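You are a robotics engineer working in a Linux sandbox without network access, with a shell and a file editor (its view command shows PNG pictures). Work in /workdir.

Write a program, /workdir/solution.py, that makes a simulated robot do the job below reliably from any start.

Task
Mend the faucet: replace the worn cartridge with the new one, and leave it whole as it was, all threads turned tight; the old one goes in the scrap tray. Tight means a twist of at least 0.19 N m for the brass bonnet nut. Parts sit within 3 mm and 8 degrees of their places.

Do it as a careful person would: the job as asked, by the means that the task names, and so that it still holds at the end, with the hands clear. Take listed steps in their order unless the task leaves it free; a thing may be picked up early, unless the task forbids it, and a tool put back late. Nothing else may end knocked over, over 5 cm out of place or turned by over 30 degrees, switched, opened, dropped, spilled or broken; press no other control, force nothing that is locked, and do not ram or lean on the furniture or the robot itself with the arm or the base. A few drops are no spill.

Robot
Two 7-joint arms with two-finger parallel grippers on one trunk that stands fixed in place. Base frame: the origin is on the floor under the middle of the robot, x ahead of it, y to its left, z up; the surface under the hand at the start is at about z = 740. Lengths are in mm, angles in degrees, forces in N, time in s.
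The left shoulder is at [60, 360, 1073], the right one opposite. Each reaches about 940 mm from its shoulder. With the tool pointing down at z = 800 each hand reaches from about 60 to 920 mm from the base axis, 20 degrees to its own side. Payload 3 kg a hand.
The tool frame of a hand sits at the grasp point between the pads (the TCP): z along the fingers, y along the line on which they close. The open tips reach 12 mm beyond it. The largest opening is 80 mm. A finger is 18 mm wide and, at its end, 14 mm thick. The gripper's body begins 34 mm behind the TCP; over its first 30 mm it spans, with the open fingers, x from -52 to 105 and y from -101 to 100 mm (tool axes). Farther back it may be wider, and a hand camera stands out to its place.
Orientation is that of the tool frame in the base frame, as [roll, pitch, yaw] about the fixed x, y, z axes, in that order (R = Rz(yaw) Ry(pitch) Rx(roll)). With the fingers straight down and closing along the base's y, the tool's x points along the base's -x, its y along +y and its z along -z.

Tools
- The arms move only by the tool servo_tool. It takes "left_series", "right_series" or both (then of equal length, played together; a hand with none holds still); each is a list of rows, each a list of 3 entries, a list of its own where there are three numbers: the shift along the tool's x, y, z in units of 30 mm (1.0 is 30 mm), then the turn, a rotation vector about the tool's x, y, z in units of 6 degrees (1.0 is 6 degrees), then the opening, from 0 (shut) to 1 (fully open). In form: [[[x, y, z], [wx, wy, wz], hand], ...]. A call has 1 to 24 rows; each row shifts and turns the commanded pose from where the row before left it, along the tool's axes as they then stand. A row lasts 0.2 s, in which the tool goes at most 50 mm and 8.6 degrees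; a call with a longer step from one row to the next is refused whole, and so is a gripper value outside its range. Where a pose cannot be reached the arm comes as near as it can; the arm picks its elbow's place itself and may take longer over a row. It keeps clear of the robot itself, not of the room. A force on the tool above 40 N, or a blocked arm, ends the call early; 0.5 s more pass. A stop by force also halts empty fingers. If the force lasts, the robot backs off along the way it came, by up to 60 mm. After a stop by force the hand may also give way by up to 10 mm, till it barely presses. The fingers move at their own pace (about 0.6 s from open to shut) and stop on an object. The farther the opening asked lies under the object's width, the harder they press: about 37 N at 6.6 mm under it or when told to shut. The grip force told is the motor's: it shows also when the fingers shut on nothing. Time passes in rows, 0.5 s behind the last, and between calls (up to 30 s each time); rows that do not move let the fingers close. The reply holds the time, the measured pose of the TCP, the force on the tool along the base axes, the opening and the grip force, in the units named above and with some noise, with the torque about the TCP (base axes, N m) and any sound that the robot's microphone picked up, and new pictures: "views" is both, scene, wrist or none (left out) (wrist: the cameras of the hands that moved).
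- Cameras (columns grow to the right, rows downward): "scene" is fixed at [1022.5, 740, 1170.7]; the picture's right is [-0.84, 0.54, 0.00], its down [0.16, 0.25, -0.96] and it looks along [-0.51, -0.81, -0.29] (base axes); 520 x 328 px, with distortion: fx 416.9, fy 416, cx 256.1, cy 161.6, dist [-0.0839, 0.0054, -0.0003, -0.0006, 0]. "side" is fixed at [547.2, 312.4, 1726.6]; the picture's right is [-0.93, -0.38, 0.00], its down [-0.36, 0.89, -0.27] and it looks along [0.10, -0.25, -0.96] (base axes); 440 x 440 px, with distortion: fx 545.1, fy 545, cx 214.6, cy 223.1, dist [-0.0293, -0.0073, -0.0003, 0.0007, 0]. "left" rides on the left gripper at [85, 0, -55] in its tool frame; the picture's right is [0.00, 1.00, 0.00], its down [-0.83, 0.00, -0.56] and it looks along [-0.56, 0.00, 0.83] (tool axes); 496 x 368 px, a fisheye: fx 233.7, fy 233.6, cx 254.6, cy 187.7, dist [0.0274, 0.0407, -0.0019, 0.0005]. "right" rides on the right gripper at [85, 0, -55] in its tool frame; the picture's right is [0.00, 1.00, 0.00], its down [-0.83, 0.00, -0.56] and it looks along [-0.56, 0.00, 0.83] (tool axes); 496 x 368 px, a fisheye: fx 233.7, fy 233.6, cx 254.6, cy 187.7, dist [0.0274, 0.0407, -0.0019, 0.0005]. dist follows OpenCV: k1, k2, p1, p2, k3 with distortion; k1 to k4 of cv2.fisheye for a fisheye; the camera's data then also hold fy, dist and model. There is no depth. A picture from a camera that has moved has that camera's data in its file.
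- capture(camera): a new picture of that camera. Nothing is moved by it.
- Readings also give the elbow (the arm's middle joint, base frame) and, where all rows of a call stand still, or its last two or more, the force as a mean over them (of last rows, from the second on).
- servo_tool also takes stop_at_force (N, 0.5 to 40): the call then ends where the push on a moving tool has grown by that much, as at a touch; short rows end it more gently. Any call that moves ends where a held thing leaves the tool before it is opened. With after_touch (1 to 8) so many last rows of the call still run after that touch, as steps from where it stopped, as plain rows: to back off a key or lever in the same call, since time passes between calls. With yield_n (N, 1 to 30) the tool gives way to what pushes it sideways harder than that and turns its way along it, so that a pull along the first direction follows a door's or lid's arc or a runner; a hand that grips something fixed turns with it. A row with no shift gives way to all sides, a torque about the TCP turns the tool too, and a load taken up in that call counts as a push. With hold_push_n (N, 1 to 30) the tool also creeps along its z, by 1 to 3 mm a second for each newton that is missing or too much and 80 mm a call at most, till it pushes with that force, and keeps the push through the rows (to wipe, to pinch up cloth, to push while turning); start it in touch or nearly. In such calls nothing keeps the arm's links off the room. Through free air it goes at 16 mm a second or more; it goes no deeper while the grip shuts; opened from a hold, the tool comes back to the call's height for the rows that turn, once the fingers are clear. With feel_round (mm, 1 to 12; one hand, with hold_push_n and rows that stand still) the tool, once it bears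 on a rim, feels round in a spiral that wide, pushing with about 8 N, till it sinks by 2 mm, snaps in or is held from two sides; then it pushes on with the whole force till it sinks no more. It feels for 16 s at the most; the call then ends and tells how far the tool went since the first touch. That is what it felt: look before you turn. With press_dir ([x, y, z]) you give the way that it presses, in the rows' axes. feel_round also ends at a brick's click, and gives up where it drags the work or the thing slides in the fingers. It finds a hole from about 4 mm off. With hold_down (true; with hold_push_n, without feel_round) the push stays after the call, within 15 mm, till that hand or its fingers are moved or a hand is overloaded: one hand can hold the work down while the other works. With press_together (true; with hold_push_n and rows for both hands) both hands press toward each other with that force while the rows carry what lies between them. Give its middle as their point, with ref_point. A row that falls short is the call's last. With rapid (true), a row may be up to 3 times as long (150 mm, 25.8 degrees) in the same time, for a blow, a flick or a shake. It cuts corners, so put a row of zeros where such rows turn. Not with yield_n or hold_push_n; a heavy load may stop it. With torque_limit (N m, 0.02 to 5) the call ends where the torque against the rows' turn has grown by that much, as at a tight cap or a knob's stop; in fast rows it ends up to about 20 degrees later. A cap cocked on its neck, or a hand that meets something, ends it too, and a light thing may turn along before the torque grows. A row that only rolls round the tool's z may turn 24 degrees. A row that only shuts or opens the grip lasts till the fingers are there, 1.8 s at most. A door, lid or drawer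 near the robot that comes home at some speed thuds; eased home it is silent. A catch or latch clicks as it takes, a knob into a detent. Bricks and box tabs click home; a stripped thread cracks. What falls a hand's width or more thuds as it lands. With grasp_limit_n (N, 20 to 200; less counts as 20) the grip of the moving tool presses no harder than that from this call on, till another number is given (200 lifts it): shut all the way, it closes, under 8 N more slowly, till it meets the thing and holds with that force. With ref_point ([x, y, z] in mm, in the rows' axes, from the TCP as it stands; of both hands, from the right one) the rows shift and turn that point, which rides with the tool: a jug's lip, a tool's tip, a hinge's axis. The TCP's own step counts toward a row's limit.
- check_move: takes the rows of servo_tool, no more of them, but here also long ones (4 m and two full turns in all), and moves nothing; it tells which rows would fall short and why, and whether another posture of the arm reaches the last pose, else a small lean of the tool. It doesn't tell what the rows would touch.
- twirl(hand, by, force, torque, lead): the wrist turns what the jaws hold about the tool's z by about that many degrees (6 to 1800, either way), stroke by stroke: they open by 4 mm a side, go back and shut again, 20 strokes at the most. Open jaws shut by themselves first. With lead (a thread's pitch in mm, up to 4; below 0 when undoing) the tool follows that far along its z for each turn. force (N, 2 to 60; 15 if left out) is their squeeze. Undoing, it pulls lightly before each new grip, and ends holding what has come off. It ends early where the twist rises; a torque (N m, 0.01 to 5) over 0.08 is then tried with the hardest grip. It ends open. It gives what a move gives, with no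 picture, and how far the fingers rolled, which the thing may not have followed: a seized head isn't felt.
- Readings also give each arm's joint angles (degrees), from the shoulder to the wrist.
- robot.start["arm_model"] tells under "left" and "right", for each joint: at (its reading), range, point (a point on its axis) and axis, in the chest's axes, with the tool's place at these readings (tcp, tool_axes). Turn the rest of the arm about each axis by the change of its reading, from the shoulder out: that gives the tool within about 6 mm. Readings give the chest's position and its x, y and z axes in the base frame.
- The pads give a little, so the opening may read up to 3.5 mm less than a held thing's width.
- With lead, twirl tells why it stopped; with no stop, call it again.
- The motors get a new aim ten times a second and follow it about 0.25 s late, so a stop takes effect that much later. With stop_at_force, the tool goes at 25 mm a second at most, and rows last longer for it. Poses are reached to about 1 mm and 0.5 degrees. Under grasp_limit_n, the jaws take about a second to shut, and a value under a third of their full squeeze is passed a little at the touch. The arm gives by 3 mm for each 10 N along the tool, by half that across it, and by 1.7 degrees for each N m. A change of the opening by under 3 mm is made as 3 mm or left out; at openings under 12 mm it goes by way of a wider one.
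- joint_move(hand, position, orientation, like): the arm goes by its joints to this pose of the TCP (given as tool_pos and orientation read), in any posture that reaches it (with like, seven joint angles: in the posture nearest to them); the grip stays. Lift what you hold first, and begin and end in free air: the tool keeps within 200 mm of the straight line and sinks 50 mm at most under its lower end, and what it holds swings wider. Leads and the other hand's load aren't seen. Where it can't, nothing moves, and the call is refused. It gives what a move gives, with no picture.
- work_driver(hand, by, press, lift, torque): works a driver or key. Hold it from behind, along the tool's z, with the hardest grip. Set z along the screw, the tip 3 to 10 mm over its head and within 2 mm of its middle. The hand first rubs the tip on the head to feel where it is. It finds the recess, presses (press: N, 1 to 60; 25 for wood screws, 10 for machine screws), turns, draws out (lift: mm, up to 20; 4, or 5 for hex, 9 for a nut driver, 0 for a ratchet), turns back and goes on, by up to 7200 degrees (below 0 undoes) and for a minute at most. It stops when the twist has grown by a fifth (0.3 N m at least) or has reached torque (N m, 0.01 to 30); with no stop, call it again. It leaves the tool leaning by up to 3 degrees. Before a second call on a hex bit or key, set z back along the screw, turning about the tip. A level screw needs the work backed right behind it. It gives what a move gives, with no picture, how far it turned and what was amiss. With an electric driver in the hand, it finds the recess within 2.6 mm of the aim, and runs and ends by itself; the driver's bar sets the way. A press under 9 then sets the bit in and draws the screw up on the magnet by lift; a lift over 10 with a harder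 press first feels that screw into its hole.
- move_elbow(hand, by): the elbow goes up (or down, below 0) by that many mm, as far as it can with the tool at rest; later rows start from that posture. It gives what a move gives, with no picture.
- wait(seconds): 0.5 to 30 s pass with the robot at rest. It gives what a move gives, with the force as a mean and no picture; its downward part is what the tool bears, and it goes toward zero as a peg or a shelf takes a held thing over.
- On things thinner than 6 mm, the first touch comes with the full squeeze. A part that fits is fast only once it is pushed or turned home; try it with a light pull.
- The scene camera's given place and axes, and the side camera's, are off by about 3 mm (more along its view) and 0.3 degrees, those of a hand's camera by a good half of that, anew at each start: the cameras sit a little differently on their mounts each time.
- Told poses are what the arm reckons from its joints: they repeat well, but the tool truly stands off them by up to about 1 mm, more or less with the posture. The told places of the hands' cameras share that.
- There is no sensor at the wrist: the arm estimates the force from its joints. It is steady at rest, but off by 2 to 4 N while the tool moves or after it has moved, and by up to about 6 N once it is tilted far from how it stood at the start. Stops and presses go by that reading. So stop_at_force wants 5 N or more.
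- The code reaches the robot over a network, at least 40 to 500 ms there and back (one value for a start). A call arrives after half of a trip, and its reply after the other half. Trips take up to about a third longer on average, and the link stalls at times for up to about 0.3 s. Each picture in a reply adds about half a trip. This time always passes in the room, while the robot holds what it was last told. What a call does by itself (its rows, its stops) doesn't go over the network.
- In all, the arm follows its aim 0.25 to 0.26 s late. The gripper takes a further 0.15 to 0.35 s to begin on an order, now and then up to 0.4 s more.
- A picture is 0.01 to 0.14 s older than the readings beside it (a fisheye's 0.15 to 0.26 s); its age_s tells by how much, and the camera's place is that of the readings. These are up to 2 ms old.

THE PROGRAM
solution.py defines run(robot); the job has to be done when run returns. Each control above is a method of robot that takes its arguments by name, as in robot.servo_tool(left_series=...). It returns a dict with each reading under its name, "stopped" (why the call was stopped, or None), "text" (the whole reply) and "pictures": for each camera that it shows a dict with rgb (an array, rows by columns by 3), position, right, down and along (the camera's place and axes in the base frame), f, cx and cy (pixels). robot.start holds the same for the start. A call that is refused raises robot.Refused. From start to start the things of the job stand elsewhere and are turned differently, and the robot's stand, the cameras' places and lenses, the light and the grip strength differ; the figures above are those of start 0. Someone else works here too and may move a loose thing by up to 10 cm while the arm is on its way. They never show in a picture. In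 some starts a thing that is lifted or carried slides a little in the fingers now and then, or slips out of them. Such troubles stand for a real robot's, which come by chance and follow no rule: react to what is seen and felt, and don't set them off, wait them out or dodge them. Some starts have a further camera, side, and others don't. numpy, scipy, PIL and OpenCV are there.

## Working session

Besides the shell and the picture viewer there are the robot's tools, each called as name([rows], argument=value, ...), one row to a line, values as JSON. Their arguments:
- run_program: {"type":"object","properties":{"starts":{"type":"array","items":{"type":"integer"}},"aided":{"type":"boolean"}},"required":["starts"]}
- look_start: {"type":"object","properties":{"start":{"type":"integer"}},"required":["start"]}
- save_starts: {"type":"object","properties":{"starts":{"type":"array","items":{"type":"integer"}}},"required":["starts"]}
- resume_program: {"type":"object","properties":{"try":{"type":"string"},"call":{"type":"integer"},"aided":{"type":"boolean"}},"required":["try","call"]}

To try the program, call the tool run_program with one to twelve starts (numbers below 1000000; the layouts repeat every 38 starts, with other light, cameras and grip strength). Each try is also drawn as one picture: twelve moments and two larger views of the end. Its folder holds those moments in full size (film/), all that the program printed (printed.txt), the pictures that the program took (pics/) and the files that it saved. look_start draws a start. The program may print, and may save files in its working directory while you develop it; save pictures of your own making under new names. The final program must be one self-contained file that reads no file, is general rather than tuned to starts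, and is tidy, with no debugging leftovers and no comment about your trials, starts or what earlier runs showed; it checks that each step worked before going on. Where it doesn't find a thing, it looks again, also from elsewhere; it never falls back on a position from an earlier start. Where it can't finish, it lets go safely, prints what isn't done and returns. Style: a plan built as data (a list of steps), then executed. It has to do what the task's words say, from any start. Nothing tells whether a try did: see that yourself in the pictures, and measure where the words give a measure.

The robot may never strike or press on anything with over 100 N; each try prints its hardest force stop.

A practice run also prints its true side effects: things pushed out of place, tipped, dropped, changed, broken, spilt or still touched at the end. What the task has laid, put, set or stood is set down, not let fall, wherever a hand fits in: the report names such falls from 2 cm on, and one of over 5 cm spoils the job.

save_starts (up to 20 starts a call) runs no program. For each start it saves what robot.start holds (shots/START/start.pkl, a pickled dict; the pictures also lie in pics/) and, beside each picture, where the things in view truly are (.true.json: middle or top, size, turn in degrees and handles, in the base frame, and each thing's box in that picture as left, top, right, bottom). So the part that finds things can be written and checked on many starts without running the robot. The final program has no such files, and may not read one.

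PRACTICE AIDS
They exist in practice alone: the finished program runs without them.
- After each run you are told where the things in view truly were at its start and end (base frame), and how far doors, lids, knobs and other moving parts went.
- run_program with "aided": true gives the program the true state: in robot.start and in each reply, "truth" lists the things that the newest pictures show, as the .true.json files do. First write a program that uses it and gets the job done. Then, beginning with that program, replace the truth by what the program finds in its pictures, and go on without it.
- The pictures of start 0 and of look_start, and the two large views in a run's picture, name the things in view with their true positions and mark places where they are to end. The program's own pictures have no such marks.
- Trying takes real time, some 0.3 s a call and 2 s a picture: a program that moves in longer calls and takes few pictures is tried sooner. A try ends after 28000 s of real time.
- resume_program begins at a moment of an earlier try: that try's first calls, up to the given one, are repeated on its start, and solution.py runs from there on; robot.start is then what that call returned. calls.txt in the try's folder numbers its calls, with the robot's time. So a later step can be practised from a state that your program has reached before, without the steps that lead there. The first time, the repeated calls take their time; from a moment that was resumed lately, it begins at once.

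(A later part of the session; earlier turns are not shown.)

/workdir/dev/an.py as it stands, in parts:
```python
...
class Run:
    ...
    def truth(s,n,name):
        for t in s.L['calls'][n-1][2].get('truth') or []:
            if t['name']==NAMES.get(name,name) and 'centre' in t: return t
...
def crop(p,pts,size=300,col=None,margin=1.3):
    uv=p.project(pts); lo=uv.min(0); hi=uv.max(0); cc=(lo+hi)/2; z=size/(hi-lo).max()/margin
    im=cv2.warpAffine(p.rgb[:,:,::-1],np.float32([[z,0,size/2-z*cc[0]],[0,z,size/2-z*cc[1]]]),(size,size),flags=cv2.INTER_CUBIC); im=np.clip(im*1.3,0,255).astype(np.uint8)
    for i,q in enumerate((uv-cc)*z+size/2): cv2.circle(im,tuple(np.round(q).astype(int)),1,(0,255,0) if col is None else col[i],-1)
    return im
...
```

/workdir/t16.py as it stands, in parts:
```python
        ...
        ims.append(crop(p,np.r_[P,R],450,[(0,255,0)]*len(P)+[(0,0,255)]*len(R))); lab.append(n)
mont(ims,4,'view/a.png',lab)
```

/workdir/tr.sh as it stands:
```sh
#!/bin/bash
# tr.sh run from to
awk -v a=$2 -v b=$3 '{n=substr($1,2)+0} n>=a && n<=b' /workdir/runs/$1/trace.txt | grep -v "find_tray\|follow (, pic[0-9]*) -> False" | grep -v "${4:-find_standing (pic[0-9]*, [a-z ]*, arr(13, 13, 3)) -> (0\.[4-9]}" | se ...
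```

```bash
cd /workdir; ./tr.sh 029_start2 20 75; echo ......; ./tr.sh 029_start31 20 130
```

```text
[21]    mv9 t36.2 [655.2, 48.6, 934.9] [180.0, 0.1, 133.4] F[-0.4, 1.7, 1.6] Tz0.04 g79.9   
[23]    mv9 t39.4 [655.0, 48.1, 934.1] [-179.7, 0.2, -174.5] F[0.7, 2.2, 0.8] Tz0.0 g79.9   
[25]    mv9 t42.6 [654.9, 47.7, 934.9] [179.7, 0.1, -122.6] F[1.0, 1.3, -0.6] Tz0.02 g79.9   
[26] measure_faucet ((pic14, pic16, pic18, pic20, pic22, pic24, pic26), ([655.  48.   0.], 45.00)) -> (([654.09  45.65   0.  ], 44.60), [-0.48 -1.26 -4.14  0.33 -0.12 -0.08]) 0.6s
[26] find_leaflet ((pic5, pic7, pic9, pic14, pic16, pic18, pic20, pic22, pic24, pic26), [654.09  45.65   0.  ]) -> ([755.58 -79.05 810.32], [-0.63  0.59  0.5 ]) 1.0s
[26] find_standing (pic14, new cartridge) -> (0.60, [616.03 -99.24 740.  ])
[26] find_standing (pic16, new cartridge) -> (0.72, [616.47 -99.67 740.  ])
[26] find_standing (pic18, new cartridge) -> (0.72, [ 616.45 -100.07  740.  ])
[26] find_standing (pic20, new cartridge) -> (0.20, [ 615.08 -107.12  740.  ])
[26] find_standing (pic22, new cartridge) -> (0.76, [ 617.3 -100.6  740. ])
[26] find_standing (pic24, new cartridge) -> (0.79, [617.54 -99.   740.  ])
[26] find_standing (pic26, new cartridge) -> (0.00, None)
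[26] STEP take off the lever
[26] > take (, lever)
[27]    mv24 t51.2 [654.0, 45.6, 935.2] [179.9, -0.2, 59.4] F[-0.1, 0.6, 1.8] Tz-0.07 g68.0   
[28]    mv2 t52.4 [653.6, 44.9, 935.6] [-179.8, 0.0, 44.6] F[0.5, 0.9, 1.0] Tz0.01 g68.0   
[29]    mv2 t53.7 [654.4, 45.9, 888.3] [-179.8, -0.1, 44.6] F[-1.6, 1.4, 0.5] Tz0.1 g68.0   
[30]    mv1 t54.8 [654.3, 46.0, 881.6] [-179.8, -0.1, 44.6] F[-1.5, 1.3, 0.5] Tz0.08 g68.0   
[30] > grip (, lever)
[31]    mv1 t56.8 [654.1, 45.7, 882.1] [179.9, 0.2, 44.5] F[-1.3, 1.1, 0.1] Tz0.08 g44.7   
[32]    mv10 t59.7 [653.7, 45.7, 896.1] [179.9, 0.2, 44.5] F[-1.3, 1.2, 0.2] Tz0.0 g44.7   
[33]    mv2 t60.9 [653.8, 46.0, 934.4] [179.9, 0.2, 44.6] F[0.0, 2.6, -0.5] Tz-0.02 g44.7   
[33] > set_down (, )
[33] best_pose (, lever, 28) -> ([498.09  81.65 761.  ], -105.40, 0.00)
[34]    mv6 t63.1 [497.6, 81.6, 934.6] [179.7, 0.2, 74.6] F[0.0, 1.4, 0.7] Tz-0.05 g44.7   
[35] find_held (pic35, Hold(lever,[ -0.  -0. -21.],p0.0,y180.0), [497.6  81.6 934.6]) -> (0.45, [ -2.18   0.01 -19.19], -3.74)
[35] peak_yaw (arr(360,)) -> 73.99
[35] Hold(lever,[ -2.18   0.01 -19.19],p-3.7,y179.4)
[35] best_pose (, lever, 28) -> ([497.51  79.56 759.19], -105.40, -3.74)
[36]    mv2 t65.8 [494.7, 68.4, 934.9] [179.8, -3.6, 74.6] F[-1.0, 1.9, 1.0] Tz-0.05 g44.7   
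[37] find_held (pic37, Hold(lever,[ -2.18   0.01 -19.19],p-3.7,y179.4), [494.7  68.4 934.9]) -> (0.48, [ -2.06   0.13 -19.16], -4.11)
[37] peak_yaw (arr(360,)) -> 74.07
[37] Hold(lever,[ -2.06   0.13 -19.16],p-4.1,y179.5)
[38]    mv3 t68.5 [495.6, 73.7, 855.8] [-179.9, -3.7, 74.7] F[0.2, 1.4, 1.3] Tz0.05 g34.6  STOP row 3 : the held thing left the tool; the commanded pose is now the measured one ['heard: thud']
[38] PRINT While trying to take off the lever: the lever slipped out of the jaws.
[39]    mv1 t70.4 [495.6, 73.7, 855.8] [180.0, -3.7, 74.7] F[-0.1, 1.1, 1.1] Tz0.03 g79.9   
[39] > search (, lever)
[40]    mv3 t71.8 [493.3, 68.7, 935.2] [-179.9, -3.7, 74.7] F[-0.7, 1.4, -0.6] Tz0.0 g79.9   
[41]    mv14 t75.5 [654.5, 45.7, 935.1] [-179.9, -0.2, -12.8] F[0.1, 0.3, 1.9] Tz0.09 g79.9   
[42] find_standing (pic42, lever) -> (0.41, [466.14   2.25 740.  ]) 0.8s
[43]    mv19 t81.5 [653.9, 44.9, 935.7] [179.9, 0.0, 107.2] F[0.5, 1.8, 1.0] Tz-0.02 g79.9   
[44] find_standing (pic44, lever) -> (0.32, [471.87   0.08 740.  ]) 0.8s
[45]    mv18 t87.4 [654.0, 45.2, 934.9] [-180.0, -0.2, -133.3] F[1.1, 2.1, 1.6] Tz0.01 g79.9   
[46] find_standing (pic46, lever) -> (0.35, [876.53 220.2  740.  ]) 0.8s
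[47]    mv6 t90.8 [653.5, 45.3, 1050.0] [179.9, 0.2, -132.8] F[0.8, 1.8, 2.4] Tz0.01 g79.9   
[48] find_standing (pic48, lever) -> (0.36, [844.46 342.27 740.  ]) 0.8s
[49]    mv18 t96.5 [654.4, 45.5, 1049.9] [180.0, 0.2, 107.0] F[-0.2, 1.0, 1.7] Tz0.08 g79.9   
[50] find_standing (pic50, lever) -> (0.32, [ 881.9  -230.92  740.  ]) 0.8s
[51]    mv19 t102.4 [654.0, 45.5, 1050.0] [-179.9, 0.1, -12.9] F[0.2, 2.3, 0.3] Tz0.0 g79.9   
[52] find_standing (pic52, lever) -> (0.46, [469.37   3.97 740.  ]) 0.8s
[53]    mv1 t104.8 [654.0, 45.6, 1050.2] [-179.9, 0.1, -12.8] F[0.2, 2.3, 0.3] Tz0.0 g79.9   
[53] STEP take off the lever
[53] STEP take off the dome
[53] > take (, dome)
[54]    mv16 t108.8 [654.2, 44.9, 934.6] [179.9, 0.1, 104.9] F[0.2, 2.4, 1.5] Tz0.1 g79.9   
[55]    mv3 t110.2 [654.4, 45.9, 854.2] [179.9, 0.1, 104.6] F[0.6, 0.4, 1.2] Tz-0.04 g79.9   
[56]    mv1 t111.3 [654.2, 46.1, 847.6] [179.9, 0.1, 104.6] F[0.9, 0.2, 1.6] Tz0.01 g79.9   
[56] > grip (, dome)
[57]    mv1 t113.4 [654.3, 46.1, 847.9] [179.9, 0.1, 104.6] F[0.9, 0.2, 1.7] Tz0.02 g55.7   
[58]    mv10 t116.3 [654.1, 45.2, 861.8] [-179.8, 0.0, 104.6] F[0.9, 0.4, 1.1] Tz0.02 g55.7   ['heard: pop']
[59]    mv3 t117.8 [654.1, 45.2, 934.5] [-179.7, 0.0, 104.6] F[0.3, 0.1, 0.8] Tz0.05 g55.9   
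[59] > set_down (, )
[59] best_pose (, dome, 28) -> ([546.09  93.65 778.  ], -45.40, 0.00)
[60]    mv5 t119.7 [546.6, 94.5, 935.2] [-180.0, -0.2, 134.3] F[0.1, 1.2, 0.0] Tz0.05 g55.9   
[61] find_standing (pic61, new cartridge) -> (0.00, None)
[61] find_standing (pic61, new cartridge) -> (0.00, None)
[61] find_standing (pic61, lever) -> (0.25, [476.74  -1.33 740.  ])
[61] find_standing (pic61, lever) -> (0.25, [476.7   -1.33 740.  ])
[61] find_held (pic61, Hold(dome,[ -0.  -0. -38.],p0.0,y120.0), [546.6  94.5 935.2]) -> (0.52, [ -0.7   -0.14 -36.38], -0.60) 0.9s
[61] Hold(dome,[ -0.7   -0.14 -36.38],p-0.6,y120.0)
[62]    mv2 t122.7 [545.9, 94.1, 873.7] [180.0, 0.0, 134.8] F[-1.1, 1.2, 1.0] Tz0.0 g55.9   
[63]    mv23 t128.2 [546.3, 93.4, 783.4] [180.0, -0.1, 134.8] F[-0.3, 1.5, 1.7] Tz0.08 g55.9 {'saf': 7}  
[64]    mv8 t130.3 [547.0, 93.5, 777.9] [179.9, 0.1, 134.8] F[0.3, 1.5, 1.9] Tz0.02 g55.9 {'saf': 7} STOP row 6 : force 
[64] > release (, [546.77  93.62 740.  ])
[65]    mv1 t131.6 [545.8, 93.5, 778.0] [179.9, 0.1, 134.4] F[1.1, 1.2, 1.7] Tz0.04 g70.8   
[66]    mv3 t133.0 [546.5, 93.5, 828.4] [179.9, 0.1, 134.4] F[0.9, 0.4, 1.2] Tz0.03 g70.8   
[67] find_standing (pic67, dome) -> (0.49, [547.24  92.98 740.  ])
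[67] STEP unscrew the nut
[68]    mv4 t135.2 [545.5, 94.2, 934.0] [179.9, 0.1, 134.4] F[-1.3, 0.7, 0.6] Tz0.04 g70.8   
[69]    mv21 t140.2 [654.8, 45.9, 935.3] [-179.9, 0.2, -17.8] F[-0.1, 1.5, 1.9] Tz-0.03 g70.8   
[70]    mv3 t141.7 [654.0, 44.5, 850.6] [-180.0, 0.2, -17.6] F[-0.9, 2.6, 1.9] Tz0.03 g70.8   
[71]    mv1 t142.8 [654.2, 45.7, 843.3] [-179.9, -0.3, -18.1] F[-0.3, 2.0, 1.4] Tz0.02 g70.8   
[71] > grip (, nut)
[72]    mv1 t144.7 [654.3, 46.1, 843.5] [-179.8, -0.3, -18.1] F[-0.1, 2.1, 1.2] Tz0.04 g48.2   
[73]    mv1 t145.7 [654.3, 46.1, 843.5] [-179.8, -0.3, -18.0] F[1.0, 1.3, -3.4] Tz0.06 g48.2   [(-135.0, 833.0)]
[74]    mv16 t149.8 [653.8, 45.2, 844.8] [179.9, 0.0, -127.4] F[-2.9, 2.3, -3.1] Tz-0.03 g47.5 {'tl': 1.0}  [(113.0, 834.0)]
[75]    mv4 t151.5 [653.8, 45.2, 844.8] [179.9, 0.0, -127.5] F[-2.6, 1.7, -12.3] Tz0.05 g47.5   [(112.0, 834.0)]
......
[21]    mv9 t47.7 [655.3, -94.7, 935.2] [-179.9, 0.1, 71.5] F[1.8, 0.2, 1.0] Tz-0.21 g80.1   
[23]    mv9 t51.2 [655.1, -94.0, 935.4] [-180.0, -0.1, 19.6] F[1.2, -0.4, 0.9] Tz-0.09 g80.1   
[25]    mv9 t55.0 [655.2, -94.5, 935.0] [179.9, -0.3, -32.5] F[0.5, 1.0, -0.9] Tz-0.08 g80.1   
[26] measure_faucet ((pic14, pic16, pic18, pic20, pic22, pic24, pic26), ([655.  -94.5   0. ], 45.00)) -> (([652.85 -96.21   0.  ], 44.92), [ 0.7  -0.94 -2.37  0.23 -0.09 -0.05]) 0.6s
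[26] find_leaflet ((pic5, pic7, pic9, pic14, pic16, pic18, pic20, pic22, pic24, pic26), [652.85 -96.21   0.  ]) -> ([ 830.36 -211.    807.62], [-0.67  0.51  0.53]) 0.6s
[26] find_standing (pic14, new cartridge) -> (0.69, [683.92  71.   740.  ])
[26] find_standing (pic16, new cartridge) -> (0.64, [683.51  71.16 740.  ])
[26] find_standing (pic18, new cartridge) -> (0.73, [683.62  71.67 740.  ])
[26] find_standing (pic20, new cartridge) -> (0.68, [683.64  71.75 740.  ])
[26] find_standing (pic22, new cartridge) -> (0.00, None)
[26] find_standing (pic24, new cartridge) -> (0.68, [683.64  71.15 740.  ])
[26] find_standing (pic26, new cartridge) -> (0.19, [786.79 201.06 740.  ])
[26] STEP take off the lever
[26] > take (, lever)
[27]    mv11 t61.1 [652.6, -96.0, 934.8] [180.0, 0.0, 45.2] F[1.4, 1.4, 0.4] Tz-0.16 g68.1   
[28]    mv2 t62.5 [652.5, -96.9, 888.3] [180.0, 0.0, 45.1] F[0.7, 3.3, 0.3] Tz-0.17 g68.1   
[29]    mv1 t63.7 [652.9, -96.2, 882.8] [-180.0, 0.0, 45.0] F[2.3, 0.7, 0.2] Tz-0.2 g68.1   
[29] > grip (, lever)
[30]    mv1 t65.8 [652.8, -96.1, 882.3] [-180.0, 0.0, 45.1] F[2.1, 0.9, -0.5] Tz-0.16 g44.5   
[31]    mv10 t68.9 [653.1, -95.9, 895.2] [-180.0, 0.0, 45.1] F[2.3, 2.0, -2.2] Tz-0.11 g44.5   
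[32]    mv2 t70.4 [653.5, -95.8, 934.4] [-180.0, 0.0, 45.0] F[1.7, 1.9, -2.3] Tz0.03 g44.5   
[32] > set_down (, )
[32] best_pose (, lever, 28) -> ([496.85 -60.21 761.  ], -105.08, 0.00)
[33]    mv6 t72.8 [496.4, -59.3, 935.2] [179.8, 0.1, 74.6] F[1.9, 1.9, -0.2] Tz-0.12 g30.9  STOP row 6 : the held thing left the tool; the commanded pose is now the measured one ['heard: thud']
[33] PRINT While trying to take off the lever: the lever slipped out of the jaws.
[34]    mv1 t74.6 [496.8, -59.4, 935.3] [179.9, 0.2, 74.6] F[2.5, 1.3, -0.4] Tz-0.18 g80.1   
[34] > search (, lever)
[35]    mv16 t78.8 [653.4, -96.3, 934.8] [180.0, 0.0, -22.4] F[1.8, 1.1, 0.2] Tz-0.08 g80.1   
[36] find_standing (pic36, lever) -> (0.43, [ 477.15 -121.71  740.  ]) 0.9s
[37]    mv1 t81.8 [653.4, -96.3, 934.8] [180.0, 0.0, -22.4] F[1.8, 1.0, 0.3] Tz-0.08 g80.1   
[37] STEP take off the lever
[37] STEP take off the dome
[37] > take (, dome)
[38]    mv16 t86.1 [653.0, -96.3, 935.1] [-179.7, 0.0, 89.7] F[3.5, 0.1, -0.2] Tz-0.12 g80.1   
[39]    mv3 t88.0 [652.7, -96.6, 854.1] [179.7, 0.0, 89.7] F[2.3, 0.0, -0.9] Tz-0.03 g80.1   
[40]    mv1 t89.3 [653.0, -96.1, 848.1] [-179.8, 0.0, 90.2] F[2.0, -0.8, -0.6] Tz-0.27 g80.1   
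[40] > grip (, dome)
[41]    mv1 t91.4 [653.2, -96.0, 847.7] [-179.9, 0.0, 90.1] F[2.8, -0.7, -1.1] Tz-0.32 g54.9   
[42]    mv10 t94.5 [652.6, -95.9, 862.0] [-179.9, 0.0, 90.1] F[1.7, 1.9, -1.5] Tz-0.08 g54.9   ['heard: pop']
[43]    mv3 t96.1 [652.4, -95.5, 935.2] [-179.9, 0.0, 90.1] F[1.7, 0.4, -0.6] Tz-0.14 g54.9   
[43] > set_down (, )
[43] best_pose (, dome, 28) -> ([568.85 -12.21 778.  ], -60.08, 0.00)
[44]    mv6 t98.6 [569.2, -12.0, 934.6] [180.0, 0.3, 119.9] F[1.8, -0.7, -1.6] Tz-0.04 g54.9   
[45] find_standing (pic45, lever) -> (0.27, [ 481.38 -127.19  740.  ])
[45] find_standing (pic45, lever) -> (0.27, [ 481.34 -127.21  740.  ])
[45] find_held (pic45, Hold(dome,[ -0.  -0. -38.],p0.0,y135.0), [569.2 -12.  934.6]) -> (0.61, [ -0.03  -0.19 -37.7 ], -0.65) 0.8s
[45] Hold(dome,[ -0.03  -0.19 -37.7 ],p-0.6,y135.0)
[46]    mv2 t102.1 [569.0, -12.7, 873.0] [179.7, -0.1, 119.8] F[1.7, -0.7, -0.6] Tz0.02 g54.9   
[47]    mv23 t107.7 [568.3, -12.0, 783.0] [180.0, 0.2, 119.8] F[2.4, 0.9, -1.1] Tz-0.17 g54.9 {'saf': 7}  
[48]    mv8 t110.0 [568.8, -12.4, 777.7] [-179.9, 0.0, 119.8] F[1.4, 1.0, -1.6] Tz-0.08 g54.9 {'saf': 7} STOP row 6 : force 
[48] > release (, [568.77 -12.87 740.  ])
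[49]    mv1 t111.7 [568.8, -12.3, 777.7] [-179.9, 0.0, 119.8] F[1.3, 1.0, -1.6] Tz-0.09 g71.0   
[50]    mv3 t113.4 [568.6, -11.7, 827.6] [-179.9, 0.1, 119.8] F[3.0, 1.0, -0.9] Tz-0.12 g71.0   
[51] find_standing (pic51, dome) -> (0.63, [568.62 -12.07 740.  ])
[51] STEP unscrew the nut
[52]    mv4 t116.0 [568.7, -12.6, 935.5] [-179.9, 0.1, 119.8] F[2.6, 2.1, 0.8] Tz-0.13 g71.0   
[53]    mv20 t121.0 [653.1, -96.4, 934.6] [-179.8, 0.3, -27.8] F[2.9, -0.3, -0.7] Tz-0.04 g71.0   
[54]    mv3 t122.6 [653.4, -96.2, 849.6] [-179.9, -0.1, -27.5] F[1.9, 1.5, -0.3] Tz-0.21 g71.0   
[55]    mv1 t123.8 [653.0, -96.3, 844.1] [-180.0, -0.2, -27.6] F[1.4, 0.5, -1.6] Tz-0.04 g71.0   
[55] > grip (, nut)
[56]    mv1 t125.9 [653.1, -96.2, 844.0] [-180.0, -0.2, -27.5] F[1.5, 0.2, -1.8] Tz-0.05 g49.1   
[57]    mv1 t127.1 [653.1, -96.2, 844.0] [-180.0, -0.2, -27.5] F[2.2, 0.0, -4.0] Tz-0.05 g49.1   [(-135.0, 833.0)]
[58]    mv16 t131.7 [653.7, -95.7, 844.9] [-180.0, -0.1, -137.2] F[5.9, 0.6, -6.2] Tz-0.17 g49.1 {'tl': 1.0}  [(115.0, 834.0)]
[59]    mv4 t133.6 [653.6, -95.7, 844.9] [-180.0, -0.1, -137.2] F[8.4, -2.0, -13.0] Tz-0.18 g49.1   [(115.0, 834.0)]
[60]    mv1 t134.8 [653.7, -95.7, 844.9] [-180.0, -0.1, -137.2] F[5.0, 0.8, -4.4] Tz-0.19 g49.1   [(115.0, 834.0)]
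[60] > release (, [652.85 -96.21 812.9 ])
[61]    mv1 t136.6 [653.7, -95.8, 845.1] [-180.0, -0.1, -136.9] F[1.8, 1.6, -2.6] Tz-0.2 g64.2   
[62]    mv12 t140.0 [653.2, -96.2, 846.4] [-179.8, 0.1, -27.8] F[2.7, 2.0, -0.8] Tz-0.02 g64.2   
[63]    mv1 t141.3 [652.5, -96.2, 845.7] [179.8, -0.2, -27.3] F[0.0, 0.7, -2.6] Tz-0.12 g64.2   
[63] > grip (, nut)
[64]    mv1 t143.8 [652.8, -95.7, 845.9] [179.8, -0.2, -27.3] F[0.6, 0.5, -2.6] Tz-0.06 g48.9   
[65]    mv1 t145.0 [652.8, -95.7, 845.9] [179.8, -0.2, -27.3] F[0.8, 0.2, -4.8] Tz-0.06 g48.9   [(116.0, 834.0)]
[66]    mv16 t149.3 [653.9, -95.2, 846.6] [179.8, -0.1, -137.1] F[4.1, 2.5, -3.4] Tz-0.21 g48.9 {'tl': 1.0}  [(6.0, 835.0)]
[67]    mv4 t151.1 [653.9, -95.2, 846.7] [179.8, -0.1, -137.0] F[6.8, 0.1, -10.5] Tz-0.22 g48.9   [(6.0, 835.0)]
[68]    mv1 t152.4 [653.9, -95.2, 846.7] [179.8, -0.1, -137.0] F[4.1, 2.2, -2.4] Tz-0.22 g48.9   [(6.0, 835.0)]
[68] > release (, [652.85 -96.21 814.7 ])
[69]    mv1 t153.8 [652.8, -95.8, 846.4] [179.8, -0.1, -137.4] F[1.2, -0.2, -2.2] Tz-0.13 g63.7   
[70]    mv12 t157.2 [652.9, -96.0, 848.9] [-179.9, 0.1, -27.7] F[2.0, -0.5, -1.3] Tz-0.21 g63.7   
[71]    mv1 t158.4 [652.8, -96.2, 846.8] [-180.0, 0.1, -27.2] F[1.9, -0.5, -1.1] Tz-0.19 g63.7   
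[71] > grip (, nut)
[72]    mv1 t160.6 [653.0, -96.0, 847.0] [-180.0, 0.1, -27.2] F[2.2, 0.3, -1.2] Tz-0.22 g48.1   
[73]    mv1 t161.9 [653.0, -96.0, 847.0] [-180.0, 0.1, -27.2] F[2.5, -0.3, -3.5] Tz-0.21 g48.1   [(6.0, 835.0)]
[74]    mv16 t166.2 [653.8, -95.4, 847.8] [-179.9, 0.1, -137.2] F[3.2, 2.6, -0.5] Tz-0.02 g48.1 {'tl': 1.0}  [(-105.0, 836.0)]
[75]    mv4 t168.0 [653.8, -95.4, 847.8] [-179.9, 0.1, -137.2] F[7.2, -0.6, -9.3] Tz-0.02 g48.1   [(-105.0, 836.0)]
[76]    mv1 t169.2 [653.8, -95.4, 847.8] [-179.9, 0.1, -137.2] F[3.9, 2.0, -0.9] Tz-0.02 g48.1   [(-105.0, 836.0)]
[76] > release (, [652.85 -96.21 815.8 ])
[77]    mv1 t170.9 [652.8, -96.3, 847.9] [-179.9, 0.1, -137.2] F[3.0, -0.1, 0.4] Tz-0.1 g64.2   
[78]    mv12 t174.3 [652.7, -96.5, 849.4] [-179.9, 0.2, -27.7] F[1.6, -0.1, 0.1] Tz-0.09 g64.2   
[79]    mv1 t175.5 [652.7, -96.3, 847.8] [-179.9, 0.2, -27.2] F[0.9, 0.0, 0.2] Tz-0.11 g64.2   
[79] > grip (, nut)
[80]    mv1 t177.8 [652.9, -95.9, 848.3] [179.8, 0.0, -27.2] F[1.1, 1.3, -0.3] Tz-0.08 g49.4   
[81]    mv1 t179.1 [652.9, -95.9, 848.3] [179.8, 0.0, -27.2] F[1.6, 0.7, -2.6] Tz-0.08 g49.4   [(-104.0, 836.0)]
[82]    mv16 t183.3 [653.8, -95.2, 849.5] [179.9, 0.0, -137.3] F[4.2, 1.6, -1.1] Tz-0.06 g49.4 {'tl': 1.0}  [(145.0, 837.0)]
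[83]    mv4 t185.2 [653.8, -95.2, 849.5] [179.9, 0.0, -137.3] F[8.2, -1.5, -10.2] Tz-0.05 g49.4   [(145.0, 837.0)]
[84]    mv1 t186.3 [653.8, -95.2, 849.5] [179.9, 0.0, -137.3] F[5.2, 0.9, -1.9] Tz-0.06 g49.4   [(145.0, 837.0)]
[84] > release (, [652.85 -96.21 817.5 ])
[85]    mv1 t188.0 [652.7, -96.3, 849.4] [-179.7, -0.4, -137.3] F[0.0, 0.2, -1.2] Tz-0.13 g63.2   
[86]    mv12 t191.4 [652.8, -96.4, 851.3] [179.8, -0.2, -27.7] F[0.7, 1.6, -0.9] Tz-0.14 g63.2   
[87]    mv1 t192.6 [653.1, -95.8, 849.3] [179.9, -0.2, -27.4] F[1.5, 2.4, -0.4] Tz-0.1 g63.2   
[87] > grip (, nut)
[88]    mv1 t194.6 [653.1, -95.9, 849.5] [179.9, -0.2, -27.4] F[1.8, 2.2, -0.5] Tz-0.1 g48.9   
[89]    mv1 t195.8 [653.1, -95.9, 849.5] [179.9, -0.2, -27.4] F[2.4, 1.3, -5.1] Tz-0.11 g48.9   [(146.0, 837.0)]
[90]    mv16 t200.0 [653.2, -95.6, 851.0] [-179.8, 0.0, -137.3] F[1.6, -1.2, -1.5] Tz-0.15 g48.9 {'tl': 1.0}  [(36.0, 838.0)]
[91]    mv4 t201.8 [653.1, -96.0, 855.6] [-179.8, 0.0, -137.5] F[0.3, 0.1, -0.4] Tz-0.14 g48.9   [(35.0, 843.0)]
[91] STEP take off the nut
[91] > take (, nut)
[92]    mv3 t203.6 [653.3, -95.8, 935.9] [-179.8, 0.0, -137.5] F[1.4, 1.4, -0.5] Tz-0.15 g48.9   [(35.0, 923.0)]
[92] > set_down (, )
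[92] best_pose (, nut, 28) -> ([ 580.85 -204.21  772.  ], 42.41, 0.00)
[93]    mv5 t205.7 [580.7, -204.4, 934.6] [-179.8, 0.0, -137.5] F[2.2, 0.8, 0.9] Tz-0.14 g33.0  STOP row 5 : the held thing left the tool; the commanded pose is now the measured one ['heard: thud'][(3
[93] PRINT While trying to take off the nut: the nut slipped out of the jaws.
[94]    mv1 t207.5 [580.8, -204.4, 934.7] [-179.8, 0.0, -137.5] F[2.0, 1.2, 0.4] Tz-0.14 g80.1   
[94] > search (, nut)
[95]    mv6 t209.9 [652.8, -96.0, 935.6] [-179.8, 0.0, -142.3] F[2.5, -1.1, -1.2] Tz-0.1 g80.1   
[96] find_standing (pic96, nut) -> (0.22, [ 571.87 -175.99  740.  ])
[97]    mv18 t215.4 [653.3, -96.4, 934.9] [180.0, -0.2, 97.4] F[2.1, 2.3, 0.5] Tz-0.16 g80.1   
[98] find_standing (pic98, nut) -> (0.24, [ 562.86 -184.71  740.  ])
[99]    mv19 t221.2 [653.0, -96.2, 934.9] [-179.8, -0.1, -22.5] F[1.1, 1.3, -0.3] Tz-0.1 g80.1   
[100] find_standing (pic100, nut) -> (0.30, [ 561.41 -177.79  740.  ])
[101]    mv6 t224.3 [652.7, -95.9, 1050.2] [180.0, 0.2, -22.6] F[1.4, 2.1, -1.2] Tz-0.07 g80.1   
[102] find_standing (pic102, nut) -> (0.27, [ 567.47 -178.36  740.  ])
[103]    mv19 t230.0 [653.2, -96.4, 1049.7] [-179.8, 0.2, 97.3] F[1.4, 0.1, 1.1] Tz-0.2 g80.1   
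[104] find_standing (pic104, nut) -> (0.29, [ 562.56 -183.62  740.  ])
[105]    mv18 t235.5 [652.8, -96.3, 1049.5] [-180.0, 0.1, -142.6] F[0.4, 0.7, 0.1] Tz-0.08 g80.1   
[106] find_standing (pic106, nut) -> (0.25, [ 566.74 -180.57  740.  ])
[107]    mv5 t238.4 [711.8, -33.8, 1049.6] [-180.0, -0.1, -136.4] F[2.7, -0.1, -0.3] Tz-0.15 g80.1   
[108] find_standing (pic108, nut) -> (0.43, [653.76 -96.12 812.  ])
[109]    mv3 t241.0 [653.0, -95.7, 1050.1] [-180.0, 0.1, -136.3] F[2.2, 0.6, -0.7] Tz-0.14 g80.1   
[109] STEP take off the nut
[109] > take (, nut)
[110]    mv18 t245.6 [653.8, -96.0, 934.8] [-179.9, -0.1, 90.1] F[2.6, 0.9, 0.3] Tz-0.21 g71.0   
[111]    mv3 t247.2 [653.6, -97.1, 850.7] [179.9, 0.0, 89.8] F[2.0, 0.5, 0.1] Tz-0.03 g71.0   
[112]    mv1 t248.5 [653.5, -96.6, 844.1] [-180.0, 0.0, 89.8] F[1.7, 1.1, -0.7] Tz-0.17 g71.0   
[112] > grip (, nut)
[113]    mv1 t250.3 [653.6, -96.5, 844.0] [180.0, 0.0, 90.2] F[1.7, 1.8, -0.5] Tz-0.26 g33.8   
[114]    mv1 t252.0 [653.6, -96.5, 844.0] [180.0, 0.0, 90.2] F[2.0, 1.8, -0.4] Tz-0.27 g70.7   
[114] PRINT While trying to take off the nut: the nut did not come between the jaws.
[114] > search (, nut)
[115]    mv3 t253.6 [653.5, -96.1, 934.9] [180.0, 0.0, 90.2] F[3.6, 0.5, 0.3] Tz-0.14 g70.7   
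[116]    mv18 t258.2 [652.6, -95.9, 935.0] [179.9, 0.2, -22.3] F[0.9, -0.4, 0.4] Tz-0.11 g70.7   
[117] find_standing (pic117, nut) -> (0.28, [ 561.37 -177.11  740.  ])
[118]    mv19 t263.9 [653.1, -96.0, 934.8] [-180.0, 0.2, 97.4] F[1.4, -0.3, -0.5] Tz-0.08 g70.7   
[119] find_standing (pic119, nut) -> (0.27, [ 564.98 -183.08  740.  ])
[120]    mv18 t269.5 [652.9, -96.3, 935.0] [179.9, 0.0, -142.6] F[2.4, 0.0, -1.0] Tz-0.26 g70.7   
[121] find_standing (pic121, nut) -> (0.23, [ 568.26 -178.16  740.  ])
[122]    mv6 t272.6 [652.7, -96.2, 1050.3] [-179.9, 0.0, -142.7] F[0.6, 1.1, -0.8] Tz-0.14 g70.7   
[123] find_standing (pic123, nut) -> (0.29, [ 567.08 -180.77  740.  ])
[124]    mv18 t278.2 [652.6, -95.6, 1048.8] [-179.9, 0.0, 97.4] F[1.3, 1.7, -0.6] Tz-0.21 g70.7   
[125] find_standing (pic125, nut) -> (0.28, [ 563.01 -183.38  740.  ])
[126]    mv19 t283.8 [652.4, -96.5, 1050.4] [180.0, -0.1, -22.7] F[2.0, 0.6, -1.3] Tz-0.06 g70.7   
[127] find_standing (pic127, nut) -> (0.25, [ 567.26 -178.1   740.  ])
[128]    mv5 t286.8 [711.3, -33.9, 1050.1] [-179.9, -0.1, -16.3] F[1.5, 0.1, -0.4] Tz-0.11 g70.7   
[129] find_standing (pic129, nut) -> (0.30, [ 562.88 -179.99  740.  ])
[130]    mv18 t292.3 [711.0, -34.5, 1050.7] [-180.0, 0.1, 103.8] F[1.4, 2.0, 0.2] Tz-0.03 g70.7   
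```

```bash
cd /workdir; cat > t24.py <<'E'
from dev.an import *
import json
ims=[]
def show(r,n,c,h=70):
    p=r.pic(n); pts=np.array(list(product([-h,h],[-h,h],[0,40])),float)+[c[0],c[1],740]
    im=crop(p,pts,330,margin=0.8); cv2.putText(im,f'{r.start}/{n}',(4,14),0,0.5,(0,255,255)); ims.append(im)
r=Run('029_start2')
for n in (42,44,48,52): show(r,n,(459,-20),50)
print(r.truth(42,'lever'))
r=Run('029_start31')
for n in (36,45,96,100): show(r,n,(475,-146),50)
print(r.truth(36,'lever'))
for n in (96,98,100,102): show(r,n,(560,-182),35)
print(r.truth(96,'nut'),r.truth(100,'nut'))
cv2.imwrite('view/a.png',np.vstack([np.hstack(ims[i:i+4]) for i in range(0,12,4)]))
E
python t24.py
```

```text
{'name': 'faucet lever', 'centre': [459.0, -27.0, 751.0], 'size': [115.0, 45.0, 40.0], 'yaw': 60.0, 'tilt': 177, 'foot_top_z': [727.0, 774.0]}
{'name': 'faucet lever', 'centre': [475.0, -156.0, 753.0], 'size': [115.0, 45.0, 40.0], 'yaw': 74.0, 'tilt': 174, 'foot_top_z': [727.0, 779.0]}
{'name': 'brass bonnet nut', 'centre': [560.0, -182.0, 765.0], 'size': [48.0, 48.0, 42.0], 'yaw': 36.0, 'tilt': 90, 'foot_top_z': [740.0, 790.0]} {'name': 'brass bonnet nut', 'centre': [560.0, -182.0, 765.0], 'size': [48.0, 48.0, 42.0], 'yaw': 36.0, 'tilt': 90, 'foot_top_z': [740.0, 790.0]}
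```

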